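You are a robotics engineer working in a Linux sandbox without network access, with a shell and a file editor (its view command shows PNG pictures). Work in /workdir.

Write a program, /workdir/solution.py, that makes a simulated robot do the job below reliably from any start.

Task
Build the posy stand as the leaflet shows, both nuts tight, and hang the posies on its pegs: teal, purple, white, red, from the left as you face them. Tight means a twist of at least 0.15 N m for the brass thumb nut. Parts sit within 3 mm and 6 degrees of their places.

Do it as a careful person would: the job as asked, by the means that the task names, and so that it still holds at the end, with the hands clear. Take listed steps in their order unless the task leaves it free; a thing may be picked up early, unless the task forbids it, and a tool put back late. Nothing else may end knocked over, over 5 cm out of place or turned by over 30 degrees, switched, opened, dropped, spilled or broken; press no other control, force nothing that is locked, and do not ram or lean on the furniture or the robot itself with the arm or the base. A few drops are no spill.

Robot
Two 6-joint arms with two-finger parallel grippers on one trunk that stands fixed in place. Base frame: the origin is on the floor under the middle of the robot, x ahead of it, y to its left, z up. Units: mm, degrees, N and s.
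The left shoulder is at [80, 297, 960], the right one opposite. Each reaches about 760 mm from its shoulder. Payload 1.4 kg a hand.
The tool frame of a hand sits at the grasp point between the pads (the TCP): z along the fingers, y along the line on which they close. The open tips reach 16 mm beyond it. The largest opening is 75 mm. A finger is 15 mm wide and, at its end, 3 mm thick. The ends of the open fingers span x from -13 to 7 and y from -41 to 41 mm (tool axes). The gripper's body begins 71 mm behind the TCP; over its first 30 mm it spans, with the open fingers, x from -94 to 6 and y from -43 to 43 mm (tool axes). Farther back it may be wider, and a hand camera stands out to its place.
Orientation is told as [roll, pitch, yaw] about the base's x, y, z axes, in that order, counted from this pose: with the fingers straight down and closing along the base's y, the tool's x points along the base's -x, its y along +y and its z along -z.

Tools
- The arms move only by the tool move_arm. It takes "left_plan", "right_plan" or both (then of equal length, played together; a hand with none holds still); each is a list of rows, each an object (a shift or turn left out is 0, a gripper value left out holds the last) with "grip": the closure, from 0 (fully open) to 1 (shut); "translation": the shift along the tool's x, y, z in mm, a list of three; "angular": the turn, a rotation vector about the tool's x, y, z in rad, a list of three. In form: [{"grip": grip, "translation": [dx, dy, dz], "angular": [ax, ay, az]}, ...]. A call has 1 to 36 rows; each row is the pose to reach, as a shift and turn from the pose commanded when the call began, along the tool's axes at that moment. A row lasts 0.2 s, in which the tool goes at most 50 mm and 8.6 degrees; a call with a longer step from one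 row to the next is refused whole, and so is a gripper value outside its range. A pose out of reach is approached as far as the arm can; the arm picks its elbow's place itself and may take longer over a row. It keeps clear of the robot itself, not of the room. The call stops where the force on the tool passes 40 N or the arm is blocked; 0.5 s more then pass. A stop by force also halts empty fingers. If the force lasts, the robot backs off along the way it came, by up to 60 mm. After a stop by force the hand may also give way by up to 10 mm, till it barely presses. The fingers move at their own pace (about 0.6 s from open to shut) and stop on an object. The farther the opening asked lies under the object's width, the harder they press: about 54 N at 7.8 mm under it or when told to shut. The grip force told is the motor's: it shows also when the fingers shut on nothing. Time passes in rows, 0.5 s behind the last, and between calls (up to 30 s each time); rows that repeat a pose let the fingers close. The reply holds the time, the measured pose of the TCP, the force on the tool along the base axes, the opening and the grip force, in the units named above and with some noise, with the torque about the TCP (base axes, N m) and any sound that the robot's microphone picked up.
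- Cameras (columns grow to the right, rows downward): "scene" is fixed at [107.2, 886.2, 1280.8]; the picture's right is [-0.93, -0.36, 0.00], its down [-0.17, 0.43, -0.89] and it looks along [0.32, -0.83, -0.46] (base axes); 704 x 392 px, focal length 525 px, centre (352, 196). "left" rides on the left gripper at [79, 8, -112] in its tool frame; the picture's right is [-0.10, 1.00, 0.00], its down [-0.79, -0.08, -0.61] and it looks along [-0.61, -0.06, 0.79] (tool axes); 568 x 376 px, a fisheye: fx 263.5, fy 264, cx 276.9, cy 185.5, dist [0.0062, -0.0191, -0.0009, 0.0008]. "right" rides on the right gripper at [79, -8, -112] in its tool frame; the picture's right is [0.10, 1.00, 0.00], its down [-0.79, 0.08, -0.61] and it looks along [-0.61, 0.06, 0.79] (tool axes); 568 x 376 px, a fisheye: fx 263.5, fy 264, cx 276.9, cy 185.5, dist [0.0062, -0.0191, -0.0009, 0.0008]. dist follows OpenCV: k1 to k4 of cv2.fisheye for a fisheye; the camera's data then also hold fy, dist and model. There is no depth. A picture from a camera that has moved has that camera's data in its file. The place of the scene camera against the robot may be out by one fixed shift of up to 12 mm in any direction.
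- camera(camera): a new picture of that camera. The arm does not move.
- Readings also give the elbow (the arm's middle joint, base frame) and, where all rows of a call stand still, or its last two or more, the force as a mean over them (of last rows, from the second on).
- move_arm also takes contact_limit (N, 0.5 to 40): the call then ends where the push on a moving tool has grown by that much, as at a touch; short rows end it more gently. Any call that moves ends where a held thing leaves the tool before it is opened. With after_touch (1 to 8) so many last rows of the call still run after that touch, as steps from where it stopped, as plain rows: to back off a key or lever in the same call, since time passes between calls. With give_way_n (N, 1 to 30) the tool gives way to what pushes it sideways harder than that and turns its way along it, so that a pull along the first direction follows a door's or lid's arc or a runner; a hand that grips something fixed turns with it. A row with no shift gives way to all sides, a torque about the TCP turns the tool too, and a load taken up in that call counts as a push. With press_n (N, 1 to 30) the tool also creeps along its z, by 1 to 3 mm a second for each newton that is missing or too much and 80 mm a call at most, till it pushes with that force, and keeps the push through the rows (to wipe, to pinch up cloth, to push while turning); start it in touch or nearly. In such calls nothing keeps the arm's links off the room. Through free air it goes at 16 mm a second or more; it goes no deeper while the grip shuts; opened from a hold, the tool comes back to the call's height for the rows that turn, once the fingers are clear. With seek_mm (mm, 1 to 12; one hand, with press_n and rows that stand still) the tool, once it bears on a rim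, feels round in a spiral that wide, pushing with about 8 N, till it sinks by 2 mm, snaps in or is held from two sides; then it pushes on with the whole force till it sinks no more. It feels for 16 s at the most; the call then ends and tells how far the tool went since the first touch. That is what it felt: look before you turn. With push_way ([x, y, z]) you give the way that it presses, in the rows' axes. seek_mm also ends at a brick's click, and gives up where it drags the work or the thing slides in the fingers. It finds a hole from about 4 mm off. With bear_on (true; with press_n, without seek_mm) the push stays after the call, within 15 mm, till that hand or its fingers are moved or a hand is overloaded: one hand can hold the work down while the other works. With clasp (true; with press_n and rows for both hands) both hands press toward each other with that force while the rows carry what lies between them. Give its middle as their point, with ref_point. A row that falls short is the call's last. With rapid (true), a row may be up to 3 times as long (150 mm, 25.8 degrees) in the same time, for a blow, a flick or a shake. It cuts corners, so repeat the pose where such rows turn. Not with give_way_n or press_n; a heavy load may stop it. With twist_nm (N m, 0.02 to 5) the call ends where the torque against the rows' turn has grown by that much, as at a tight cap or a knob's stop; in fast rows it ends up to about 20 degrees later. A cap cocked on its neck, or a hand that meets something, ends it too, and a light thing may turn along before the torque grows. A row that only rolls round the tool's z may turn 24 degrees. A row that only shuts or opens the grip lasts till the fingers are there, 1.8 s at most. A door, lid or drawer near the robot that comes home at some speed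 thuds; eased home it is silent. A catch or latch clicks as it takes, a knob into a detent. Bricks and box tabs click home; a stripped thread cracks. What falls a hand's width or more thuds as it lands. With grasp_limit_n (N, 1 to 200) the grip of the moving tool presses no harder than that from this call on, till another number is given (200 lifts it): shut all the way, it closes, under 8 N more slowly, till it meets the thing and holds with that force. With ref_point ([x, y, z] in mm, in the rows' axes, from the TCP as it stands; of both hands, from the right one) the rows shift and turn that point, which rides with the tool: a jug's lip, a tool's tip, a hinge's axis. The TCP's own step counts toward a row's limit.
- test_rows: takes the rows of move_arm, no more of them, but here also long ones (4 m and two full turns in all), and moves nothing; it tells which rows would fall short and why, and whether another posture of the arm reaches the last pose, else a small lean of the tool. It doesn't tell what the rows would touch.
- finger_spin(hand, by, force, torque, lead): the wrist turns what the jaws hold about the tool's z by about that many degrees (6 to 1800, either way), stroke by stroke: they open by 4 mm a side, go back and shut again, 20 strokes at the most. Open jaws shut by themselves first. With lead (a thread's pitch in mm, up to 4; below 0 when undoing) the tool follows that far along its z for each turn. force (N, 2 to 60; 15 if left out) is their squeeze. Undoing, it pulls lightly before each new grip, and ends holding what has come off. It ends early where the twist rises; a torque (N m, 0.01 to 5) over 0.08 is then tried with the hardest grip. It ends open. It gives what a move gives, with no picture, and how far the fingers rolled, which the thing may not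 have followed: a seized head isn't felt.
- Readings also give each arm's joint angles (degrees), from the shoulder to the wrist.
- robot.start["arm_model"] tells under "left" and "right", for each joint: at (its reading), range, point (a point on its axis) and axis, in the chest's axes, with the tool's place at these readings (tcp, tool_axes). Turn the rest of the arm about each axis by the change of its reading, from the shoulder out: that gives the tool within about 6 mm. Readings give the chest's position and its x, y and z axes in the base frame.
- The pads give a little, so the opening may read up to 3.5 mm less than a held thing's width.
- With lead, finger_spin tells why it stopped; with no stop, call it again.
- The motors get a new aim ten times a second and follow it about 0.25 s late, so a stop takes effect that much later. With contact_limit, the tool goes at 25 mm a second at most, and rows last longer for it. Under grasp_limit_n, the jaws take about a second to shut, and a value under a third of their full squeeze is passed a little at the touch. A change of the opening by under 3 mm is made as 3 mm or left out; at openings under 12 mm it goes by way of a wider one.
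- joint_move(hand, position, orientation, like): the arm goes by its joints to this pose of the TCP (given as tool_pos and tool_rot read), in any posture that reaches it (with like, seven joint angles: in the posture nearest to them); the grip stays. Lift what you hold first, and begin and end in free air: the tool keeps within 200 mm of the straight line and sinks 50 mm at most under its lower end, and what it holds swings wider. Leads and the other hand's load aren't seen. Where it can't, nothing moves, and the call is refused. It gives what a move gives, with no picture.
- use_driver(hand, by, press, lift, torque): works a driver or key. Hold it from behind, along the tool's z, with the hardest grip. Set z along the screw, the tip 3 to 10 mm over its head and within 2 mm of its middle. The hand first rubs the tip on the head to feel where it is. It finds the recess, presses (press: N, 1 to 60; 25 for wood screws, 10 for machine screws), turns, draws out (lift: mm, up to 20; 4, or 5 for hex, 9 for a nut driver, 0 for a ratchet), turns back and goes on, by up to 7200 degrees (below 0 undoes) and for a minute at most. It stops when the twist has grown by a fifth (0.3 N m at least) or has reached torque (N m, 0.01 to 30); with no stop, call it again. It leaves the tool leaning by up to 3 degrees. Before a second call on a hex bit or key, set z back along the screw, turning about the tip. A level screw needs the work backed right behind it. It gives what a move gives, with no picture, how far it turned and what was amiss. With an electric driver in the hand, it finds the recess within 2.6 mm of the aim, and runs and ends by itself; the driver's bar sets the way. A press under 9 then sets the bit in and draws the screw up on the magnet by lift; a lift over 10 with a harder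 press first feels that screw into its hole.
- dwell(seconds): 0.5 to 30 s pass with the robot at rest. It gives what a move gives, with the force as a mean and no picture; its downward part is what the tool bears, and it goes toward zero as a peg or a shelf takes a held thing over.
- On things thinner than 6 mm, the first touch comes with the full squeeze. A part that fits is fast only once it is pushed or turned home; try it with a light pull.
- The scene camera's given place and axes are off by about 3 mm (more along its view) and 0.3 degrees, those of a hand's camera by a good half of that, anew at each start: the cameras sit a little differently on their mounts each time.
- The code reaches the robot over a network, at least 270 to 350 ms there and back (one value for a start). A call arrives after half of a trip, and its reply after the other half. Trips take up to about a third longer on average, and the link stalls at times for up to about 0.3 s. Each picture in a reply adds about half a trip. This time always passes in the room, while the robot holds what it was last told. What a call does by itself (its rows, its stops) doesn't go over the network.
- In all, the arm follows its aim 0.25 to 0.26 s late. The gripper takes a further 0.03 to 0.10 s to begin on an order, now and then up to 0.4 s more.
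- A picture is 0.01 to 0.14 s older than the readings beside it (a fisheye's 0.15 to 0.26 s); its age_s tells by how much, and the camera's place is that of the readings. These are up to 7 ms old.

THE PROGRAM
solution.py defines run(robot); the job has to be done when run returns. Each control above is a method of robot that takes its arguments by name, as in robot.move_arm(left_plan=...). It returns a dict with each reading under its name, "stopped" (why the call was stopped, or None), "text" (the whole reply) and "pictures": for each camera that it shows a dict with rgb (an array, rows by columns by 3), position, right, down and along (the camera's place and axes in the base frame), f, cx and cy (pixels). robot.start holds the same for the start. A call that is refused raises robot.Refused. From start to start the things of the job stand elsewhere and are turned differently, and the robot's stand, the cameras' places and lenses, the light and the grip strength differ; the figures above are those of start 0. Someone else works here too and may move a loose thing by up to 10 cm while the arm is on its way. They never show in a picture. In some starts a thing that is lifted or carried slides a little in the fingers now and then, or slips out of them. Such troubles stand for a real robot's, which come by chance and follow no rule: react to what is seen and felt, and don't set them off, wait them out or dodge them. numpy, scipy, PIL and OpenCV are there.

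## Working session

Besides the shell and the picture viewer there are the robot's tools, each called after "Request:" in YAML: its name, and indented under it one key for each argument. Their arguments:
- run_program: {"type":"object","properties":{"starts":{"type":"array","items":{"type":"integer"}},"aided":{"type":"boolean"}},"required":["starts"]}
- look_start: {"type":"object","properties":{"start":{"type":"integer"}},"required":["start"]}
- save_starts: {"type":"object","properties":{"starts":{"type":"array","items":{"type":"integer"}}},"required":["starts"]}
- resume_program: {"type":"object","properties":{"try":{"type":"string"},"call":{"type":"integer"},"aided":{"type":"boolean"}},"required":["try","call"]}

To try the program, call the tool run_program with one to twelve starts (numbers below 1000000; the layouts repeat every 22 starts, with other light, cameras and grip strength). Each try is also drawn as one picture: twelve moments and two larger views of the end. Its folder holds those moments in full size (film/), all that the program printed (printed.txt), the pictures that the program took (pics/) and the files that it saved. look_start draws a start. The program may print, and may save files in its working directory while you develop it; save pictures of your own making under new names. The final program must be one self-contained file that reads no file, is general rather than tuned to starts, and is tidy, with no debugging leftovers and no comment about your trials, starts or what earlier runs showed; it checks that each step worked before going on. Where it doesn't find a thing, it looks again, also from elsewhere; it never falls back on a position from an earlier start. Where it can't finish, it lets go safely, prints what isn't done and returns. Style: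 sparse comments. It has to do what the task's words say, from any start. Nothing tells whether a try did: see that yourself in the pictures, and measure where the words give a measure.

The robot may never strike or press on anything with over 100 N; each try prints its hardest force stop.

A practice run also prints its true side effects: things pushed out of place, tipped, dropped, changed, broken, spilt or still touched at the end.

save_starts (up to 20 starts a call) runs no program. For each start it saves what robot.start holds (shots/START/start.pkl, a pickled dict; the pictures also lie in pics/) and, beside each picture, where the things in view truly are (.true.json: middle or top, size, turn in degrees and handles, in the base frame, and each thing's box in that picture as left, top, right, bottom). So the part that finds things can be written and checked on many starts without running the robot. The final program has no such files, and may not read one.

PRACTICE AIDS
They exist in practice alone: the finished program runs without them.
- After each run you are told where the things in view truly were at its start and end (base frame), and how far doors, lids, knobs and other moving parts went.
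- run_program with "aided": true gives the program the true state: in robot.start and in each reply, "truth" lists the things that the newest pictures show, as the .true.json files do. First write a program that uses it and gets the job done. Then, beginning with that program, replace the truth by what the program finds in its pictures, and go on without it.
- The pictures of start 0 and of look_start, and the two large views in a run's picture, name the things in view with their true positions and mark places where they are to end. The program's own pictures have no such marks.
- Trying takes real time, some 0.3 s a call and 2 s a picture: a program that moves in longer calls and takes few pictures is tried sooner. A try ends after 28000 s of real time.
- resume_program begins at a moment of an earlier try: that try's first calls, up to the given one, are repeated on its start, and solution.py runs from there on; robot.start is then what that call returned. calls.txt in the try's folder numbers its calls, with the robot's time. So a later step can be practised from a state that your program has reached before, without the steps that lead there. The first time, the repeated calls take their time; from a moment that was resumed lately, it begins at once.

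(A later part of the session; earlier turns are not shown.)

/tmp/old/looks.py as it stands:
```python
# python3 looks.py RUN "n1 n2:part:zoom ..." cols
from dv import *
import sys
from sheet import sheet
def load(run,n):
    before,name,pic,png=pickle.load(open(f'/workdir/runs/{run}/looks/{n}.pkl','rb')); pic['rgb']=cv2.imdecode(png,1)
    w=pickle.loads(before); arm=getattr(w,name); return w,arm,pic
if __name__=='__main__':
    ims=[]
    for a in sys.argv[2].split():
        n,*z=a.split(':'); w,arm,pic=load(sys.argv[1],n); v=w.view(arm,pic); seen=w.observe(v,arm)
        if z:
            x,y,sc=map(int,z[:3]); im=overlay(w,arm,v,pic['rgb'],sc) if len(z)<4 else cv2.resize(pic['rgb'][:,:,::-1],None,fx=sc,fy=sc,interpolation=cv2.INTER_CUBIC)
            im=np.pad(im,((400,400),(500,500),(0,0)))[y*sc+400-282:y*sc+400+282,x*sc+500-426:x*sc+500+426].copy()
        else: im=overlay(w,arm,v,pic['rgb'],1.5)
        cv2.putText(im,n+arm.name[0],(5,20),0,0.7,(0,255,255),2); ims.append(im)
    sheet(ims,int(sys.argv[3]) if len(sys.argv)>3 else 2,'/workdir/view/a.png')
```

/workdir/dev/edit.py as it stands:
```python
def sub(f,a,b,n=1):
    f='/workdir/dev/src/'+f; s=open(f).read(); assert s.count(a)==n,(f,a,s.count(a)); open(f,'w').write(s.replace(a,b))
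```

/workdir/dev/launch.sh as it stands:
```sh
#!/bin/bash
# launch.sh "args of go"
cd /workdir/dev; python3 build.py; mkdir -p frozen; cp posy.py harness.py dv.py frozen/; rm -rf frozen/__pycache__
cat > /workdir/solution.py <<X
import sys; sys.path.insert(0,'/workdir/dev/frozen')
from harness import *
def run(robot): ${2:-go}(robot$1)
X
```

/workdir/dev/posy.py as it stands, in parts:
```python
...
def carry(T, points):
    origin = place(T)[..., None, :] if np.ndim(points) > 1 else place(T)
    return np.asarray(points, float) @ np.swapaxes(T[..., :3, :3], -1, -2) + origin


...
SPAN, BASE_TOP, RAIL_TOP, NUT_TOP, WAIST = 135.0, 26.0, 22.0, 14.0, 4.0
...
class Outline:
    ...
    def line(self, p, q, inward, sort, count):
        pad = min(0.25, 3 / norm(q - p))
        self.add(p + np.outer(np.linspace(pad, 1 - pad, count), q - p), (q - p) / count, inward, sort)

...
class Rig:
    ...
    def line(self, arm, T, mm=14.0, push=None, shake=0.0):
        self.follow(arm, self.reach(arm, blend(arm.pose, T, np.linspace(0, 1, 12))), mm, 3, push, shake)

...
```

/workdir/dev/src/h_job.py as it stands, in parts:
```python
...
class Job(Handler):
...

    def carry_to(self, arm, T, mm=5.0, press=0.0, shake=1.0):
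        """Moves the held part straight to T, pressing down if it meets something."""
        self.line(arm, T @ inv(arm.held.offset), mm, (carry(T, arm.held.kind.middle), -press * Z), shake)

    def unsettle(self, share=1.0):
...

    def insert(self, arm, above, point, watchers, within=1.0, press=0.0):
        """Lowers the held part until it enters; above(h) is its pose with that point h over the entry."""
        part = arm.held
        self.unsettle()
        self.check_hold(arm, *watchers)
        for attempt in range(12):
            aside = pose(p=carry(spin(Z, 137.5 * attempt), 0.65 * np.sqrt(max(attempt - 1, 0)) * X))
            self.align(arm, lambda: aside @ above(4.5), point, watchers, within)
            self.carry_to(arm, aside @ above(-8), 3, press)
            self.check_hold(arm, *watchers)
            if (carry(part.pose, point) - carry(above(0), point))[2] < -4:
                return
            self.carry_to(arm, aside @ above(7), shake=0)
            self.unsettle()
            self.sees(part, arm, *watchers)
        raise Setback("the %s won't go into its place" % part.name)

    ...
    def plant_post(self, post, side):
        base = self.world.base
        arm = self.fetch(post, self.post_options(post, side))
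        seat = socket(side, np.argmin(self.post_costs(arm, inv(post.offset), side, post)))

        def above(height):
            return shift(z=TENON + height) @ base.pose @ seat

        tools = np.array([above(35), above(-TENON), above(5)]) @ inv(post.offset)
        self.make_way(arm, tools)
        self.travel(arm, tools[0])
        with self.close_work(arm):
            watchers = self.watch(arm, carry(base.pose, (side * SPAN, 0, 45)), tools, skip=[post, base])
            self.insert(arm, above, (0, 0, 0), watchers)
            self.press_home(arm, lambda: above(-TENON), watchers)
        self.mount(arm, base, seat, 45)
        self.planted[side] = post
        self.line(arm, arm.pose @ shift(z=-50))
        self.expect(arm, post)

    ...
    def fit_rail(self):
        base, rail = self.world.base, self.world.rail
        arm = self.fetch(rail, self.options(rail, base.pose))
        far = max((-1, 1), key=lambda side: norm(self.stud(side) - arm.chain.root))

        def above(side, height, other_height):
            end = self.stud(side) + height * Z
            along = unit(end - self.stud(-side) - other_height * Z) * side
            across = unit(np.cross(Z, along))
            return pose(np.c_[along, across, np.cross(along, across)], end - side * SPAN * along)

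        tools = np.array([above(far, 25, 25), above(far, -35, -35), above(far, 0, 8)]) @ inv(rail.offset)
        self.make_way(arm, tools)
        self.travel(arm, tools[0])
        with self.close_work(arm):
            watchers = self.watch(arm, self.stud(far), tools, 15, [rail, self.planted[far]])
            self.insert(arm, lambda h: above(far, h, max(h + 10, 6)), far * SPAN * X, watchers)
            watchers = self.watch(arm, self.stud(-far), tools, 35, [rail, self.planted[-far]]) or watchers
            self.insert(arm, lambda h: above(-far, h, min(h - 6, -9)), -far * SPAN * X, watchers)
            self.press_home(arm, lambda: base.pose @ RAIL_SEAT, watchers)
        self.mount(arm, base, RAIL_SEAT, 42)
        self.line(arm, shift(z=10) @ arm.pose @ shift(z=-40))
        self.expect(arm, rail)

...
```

```bash
cd /workdir/runs; ls | tail -20; grep -h "TRIAL" 044*/log.txt | cut -c1-150 | head -30; cat ../dev/ins.py; cat ../dev/edit.py
```

```text
036_start239
037_start226
038_start226
039_start226
040_start226
041_start226
042_start240
042_start241
042_start242
042_start243
042_start244
042_start245
042_start246
042_start247
042_start248
042_start249
042_start250
042_start251
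043_start243
044_start243
[76 230] TRIAL (3, 0, 0, 6) 0 [0.5 0.1 5.2] [ -0.    0.3 -13.4] [1.7, -1.8, 0.0] [([490.0, -48.0, 753.0], -78.0, 0)]
[91 265] TRIAL (6, 0, 0, 4) 0 [0.2 0.9 2.3] [ -0.1   0.3 -17.7] [0.5, -2.6, 1.2] [([490.0, -47.0, 753.0], -78.0, 0)]
[101 290] TRIAL (3, 4, 4, 4) 0 [-0.  -0.7  5.3] [-1.1  0.6 -0.4] [0.0, 0.0, 2.7] [([489.0, -47.0, 753.0], -78.0, 0)]
[116 322] TRIAL (3, 7, 4, 4) 0 [-0.2 -0.2  4.4] [ -0.1   0.5 -18.6] [1.6, -0.6, -1.2] [([487.0, -44.0, 753.0], -79.0, 0)]
[133 358] TRIAL (3, 0, 0, 6) 1 [ 0.6 -0.8  5. ] [  0.    0.1 -13. ] [3.8, -5.0, 0.4] [([487.0, -43.0, 753.0], -79.0, 0)]
[144 385] TRIAL (6, 0, 0, 4) 1 [0.2 0.7 4.3] [  0.2   0.1 -19.3] [3.2, -2.3, 2.8] [([486.0, -41.0, 753.0], -79.0, 0)]
[154 411] TRIAL (3, 4, 4, 4) 1 [1.1 0.2 5.3] [-0.  -0.  -8.9] [1.5, -1.8, 0.2] [([486.0, -41.0, 753.0], -79.0, 0)]
[164 433] TRIAL (3, 7, 4, 4) 1 [ 0.  -0.5  4.4] [  0.   -0.2 -14.6] [3.9, -2.9, 0.2] [([485.0, -39.0, 753.0], -79.0, 0)]
[182 472] TRIAL (3, 0, 0, 6) 2 [0.6 0.2 4.3] [  0.2   0.  -12.2] [1.3, -2.1, 0.2] [([484.0, -39.0, 753.0], -79.0, 0)]
[198 509] TRIAL (6, 0, 0, 4) 2 [-0.1  0.3  6.1] [-0.9  1.3  1.6] [2.2, -0.2, 5.5] [([483.0, -38.0, 753.0], -80.0, 0)]
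[209 534] TRIAL (3, 4, 4, 4) 2 [1.5 0.1 6.4] [0.1 1.8 1.3] [-2.0, 1.2, 3.1] [([483.0, -38.0, 753.0], -80.0, 0)]
[219 555] TRIAL (3, 7, 4, 4) 2 [-1.5  0.5  4.8] [ -0.1   0.5 -18. ] [0.5, -0.6, -0.7] [([482.0, -35.0, 753.0], -80.0, 0)]
[234 589] TRIAL (3, 0, 0, 6) 3 [-0.2  1.3  1.1] [  0.1   0.1 -12.5] [0.2, -0.2, -0.1] [([481.0, -34.0, 753.0], -80.0, 0)]
[246 619] TRIAL (6, 0, 0, 4) 3 [-0.6  1.   2. ] [  0.1   0.4 -17.1] [-0.4, -1.1, 3.1] [([481.0, -34.0, 753.0], -80.0, 0)]
[257 647] TRIAL (3, 4, 4, 4) 3 [1.9 0.5 7. ] [  0.1   0.2 -13.5] [0.6, -0.8, -0.6] [([480.0, -32.0, 753.0], -81.0, 0)]
[268 673] TRIAL (3, 7, 4, 4) 3 [-0.5  0.6  2.8] [ -0.1   0.4 -17.4] [0.2, -1.6, -0.4] [([478.0, -29.0, 753.0], -81.0, 0)]
[278 698] TRIAL (3, 0, 0, 6) 4 [-1.7 -1.2  4.6] [ -0.   -0.1 -13.3] [-0.3, -1.8, -0.1] [([478.0, -28.0, 753.0], -81.0, 0)]
[290 728] TRIAL (6, 0, 0, 4) 4 [-1.1  0.8  0.5] [  0.1   0.2 -18.7] [2.5, -3.2, -0.3] [([477.0, -27.0, 753.0], -81.0, 0)]
[300 752] TRIAL (3, 4, 4, 4) 4 [-0.4 -1.2  5.8] [-2.  -0.7  0.9] [-0.4, 1.3, 3.9] [([477.0, -26.0, 753.0], -82.0, 0)]
[310 774] TRIAL (3, 7, 4, 4) 4 [-0.1 -0.8  5.3] [ -0.1   0.4 -18.1] [-0.3, -0.6, 0.0] [([475.0, -23.0, 753.0], -82.0, 0)]
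[321 801] TRIAL (3, 0, 0, 6) 5 [0.  0.6 4.8] [ -0.1   0.4 -14.4] [2.6, -3.9, -0.9] [([474.0, -23.0, 753.0], -82.0, 0)]
[332 828] TRIAL (6, 0, 0, 4) 5 [0.2 0.4 5.5] [ -0.2   0.2 -11.1] [1.4, -3.2, 1.2] [([474.0, -22.0, 753.0], -83.0, 0)]
[342 852] TRIAL (3, 4, 4, 4) 5 [-0.2  0.1  4.3] [ -0.2   0.2 -12.8] [2.4, -3.0, -0.1] [([473.0, -20.0, 753.0], -83.0, 0)]
[352 876] TRIAL (3, 7, 4, 4) 5 [-1.5  0.5  3. ] [ -0.2   0.9 -18.5] [0.2, -0.6, -1.4] [([472.0, -18.0, 753.0], -83.0, 0)]
# python3 ins.py RUN from to : per look, estimate of the held part's tip against its target, and the truth
from looks import *
import re
run=[r.split('/')[-1] for r in glob.glob('/workdir/runs/*'+sys.argv[1])][-1]; a,b=int(sys.argv[2]),int(sys.argv[3])
ns=sorted(int(re.findall(r'(\d+)\.pkl',f)[0]) for f in glob.glob(f'/workdir/runs/{run}/looks/*.pkl'))
for n in [n for n in ns if a<=n<=b]:
    w,arm,pic=load(run,n); v=w.view(arm,pic); seen=w.observe(v,arm)
    h=[x for x in w.arms if x.held]
    if not h: continue
    p=h[0].held; L,C=w.state.doubt(w.base,[p]); L=L[0]
    s=f"{n}{arm.name[0]} "+' '.join(f"{q.name}{'+' if r else '!'}{q.edge.match:.2f}" for q,r in seen.items() if r is not None and q in (p,w.base,*w.posts))
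    if p.kind is POST:
        t=place(L); s+=f" | tip {(t-[np.sign(t[0])*SPAN,0,BASE_TOP]).round(1)} sd {np.sqrt(np.diag(C))[:3].round(1)} lean {(L[:2,0]/DEG).round(1)} turn {wrap(np.arctan2(L[1,1],L[0,1])/DEG,90):.1f}"
    if p.kind is RAIL:
        for q in w.posts:
            t=carry(inv(p.pose)@q.pose,STUD_TIP*X); s+=f" | {(np.array([np.sign(t[0])*SPAN,0,0])-t).round(1)}"
        s+=f" roll {L[2,1]/DEG:.1f}"
    try:
        T=json.load(open(f'/workdir/runs/{run}/looks/{n}.json'))
        s+=' || '+' '.join(f"{[int(c) for c in t['centre']]}{int(t['yaw'])}/{t['tilt']}" for t in T if 'stand base' in t['name'] or (p.name in t['name'] and t['centre'][2]>870))
    except Exception: pass
    print(s)
def sub(f,a,b,n=1):
    f='/workdir/dev/src/'+f; s=open(f).read(); assert s.count(a)==n,(f,a,s.count(a)); open(f,'w').write(s.replace(a,b))
```

```bash
cd /workdir/dev; cat > st.py <<'E'
import sys,glob,re
for run in sorted(glob.glob('/workdir/runs/'+sys.argv[1]+'_*')):
    out=[];step=None;cur=None
    for l in open(run+'/log.txt'):
        m=re.match(r'\[(\d+) (\d+)\] (.*)',l)
        if not m: continue
        s=m.group(3)
        if s.startswith('STEP'): step=s.split()[1]
        if s.startswith('> insert'): out.append([step[:7],0]); cur=out[-1]
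        elif s.startswith('> align') and cur: cur[1]+=1
        elif s.startswith('>') and not s.startswith(('> align','> check_hold')): cur=None
    print(run[-8:],' '.join(f"{dict(plant_p='P',fit_rai='R',start_n='N')[a]}{b}" for a,b in out),'| calls',m.group(1),'t',m.group(2))
E
python3 st.py 042; python3 st.py 035
```

```text
start240 P1 P3 R2 R1 N1 N1 | calls 708 t 2050
start241 P1 P7 R1 R1 N1 N1 | calls 824 t 2379
start242 P4 P1 R1 R1 N1 N1 | calls 758 t 2310
start243 P12 P10 P1 R1 R1 N2 N1 | calls 1020 t 2726
start244 P10 P5 | calls 326 t 980
start245 P12 P5 P1 R5 R1 N1 N1 | calls 940 t 2612
start246 P1 P2 R1 R1 N1 N1 | calls 705 t 2143
start247 P3 P4 | calls 381 t 1142
start248 P10 P5 R1 R1 N1 N1 | calls 819 t 2286
start249 P1 P1 R1 R1 N1 N1 | calls 724 t 2163
start250  | calls 175 t 623
start251 P1 P1 R1 R1 N1 N1 | calls 674 t 2133
start220 P1 P1 R1 R1 N1 N1 | calls 798 t 2457
start221 P1 P4 R1 R1 | calls 346 t 1068
start224 P2 P1 R1 R1 N1 N1 | calls 770 t 2295
start226 P2 P1 R1 R2 N1 N1 | calls 681 t 2037
start229  | calls 142 t 457
start233 P5 P12 P1 R2 R1 N2 N1 | calls 833 t 2378
start234 P10 P2 R10 R1 N1 N1 | calls 1288 t 3438
start235 P1 P1 R1 R1 N1 N1 | calls 750 t 2276
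start236 P2 P5 R3 R1 N1 N1 | calls 830 t 2364
start237 P10 P1 R1 R1 N1 N1 | calls 830 t 2351
```

```bash
cd /workdir/dev; cp -r src src_044; python3 - <<'E'
from edit import sub
sub('h_job.py','''    def carry_to(self, arm, T, mm=5.0, press=0.0, shake=1.0):
        """Moves the held part straight to T, pressing down if it meets something."""
        self.line(arm, T @ inv(arm.held.offset), mm, (carry(T, arm.held.kind.middle), -press * Z), shake)
''','''    def carry_to(self, arm, T, mm=5.0, press=0.0, point=(0, 0, 0), shake=1.0):
        """Moves the held part straight to T, pressing down with this point of it if that meets something."""
        self.line(arm, T @ inv(arm.held.offset), mm, (carry(T, point), -press * Z), shake)
''')
sub('h_job.py','def insert(self, arm, above, point, watchers, within=1.0, press=0.0):','def insert(self, arm, above, point, watchers, within, press):')
sub('h_job.py','self.carry_to(arm, aside @ above(-8), 3, press)','self.carry_to(arm, aside @ above(-7), 3, press, point)')
sub('h_job.py','self.insert(arm, above, (0, 0, 0), watchers)\n','self.insert(arm, above, (0, 0, 0), watchers, 1.3, 3.0)\n')
sub('h_job.py','far * SPAN * X, watchers)','far * SPAN * X, watchers, 1.0, 0.7)',2)
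E
grep -n "carry_to\|self.insert" src/*.py; ./launch.sh; cat /workdir/solution.py
```

```text
src/h_job.py:60:    def carry_to(self, arm, T, mm=5.0, press=0.0, point=(0, 0, 0), shake=1.0):
src/h_job.py:80:            self.carry_to(arm, aside @ above(-7), 3, press, point)
src/h_job.py:84:            self.carry_to(arm, aside @ above(7), shake=0)
src/h_job.py:93:            self.carry_to(arm, seat(), 4, press)
src/h_job.py:144:            self.insert(arm, above, (0, 0, 0), watchers, 1.3, 3.0)
src/h_job.py:276:            self.insert(arm, lambda h: above(far, h, max(h + 10, 6)), far * SPAN * X, watchers, 1.0, 0.7)
src/h_job.py:278:            self.insert(arm, lambda h: above(-far, h, min(h - 6, -9)), -far * SPAN * X, watchers, 1.0, 0.7)
src/h_job.py:315:            self.insert(arm, above, (0, 0, 0), watchers, 0.8, 0.5)
src/h_job.py:416:            self.carry_to(arm, before(0), 5)
import sys; sys.path.insert(0,'/workdir/dev/frozen')
from harness import *
def run(robot): go(robot)
```

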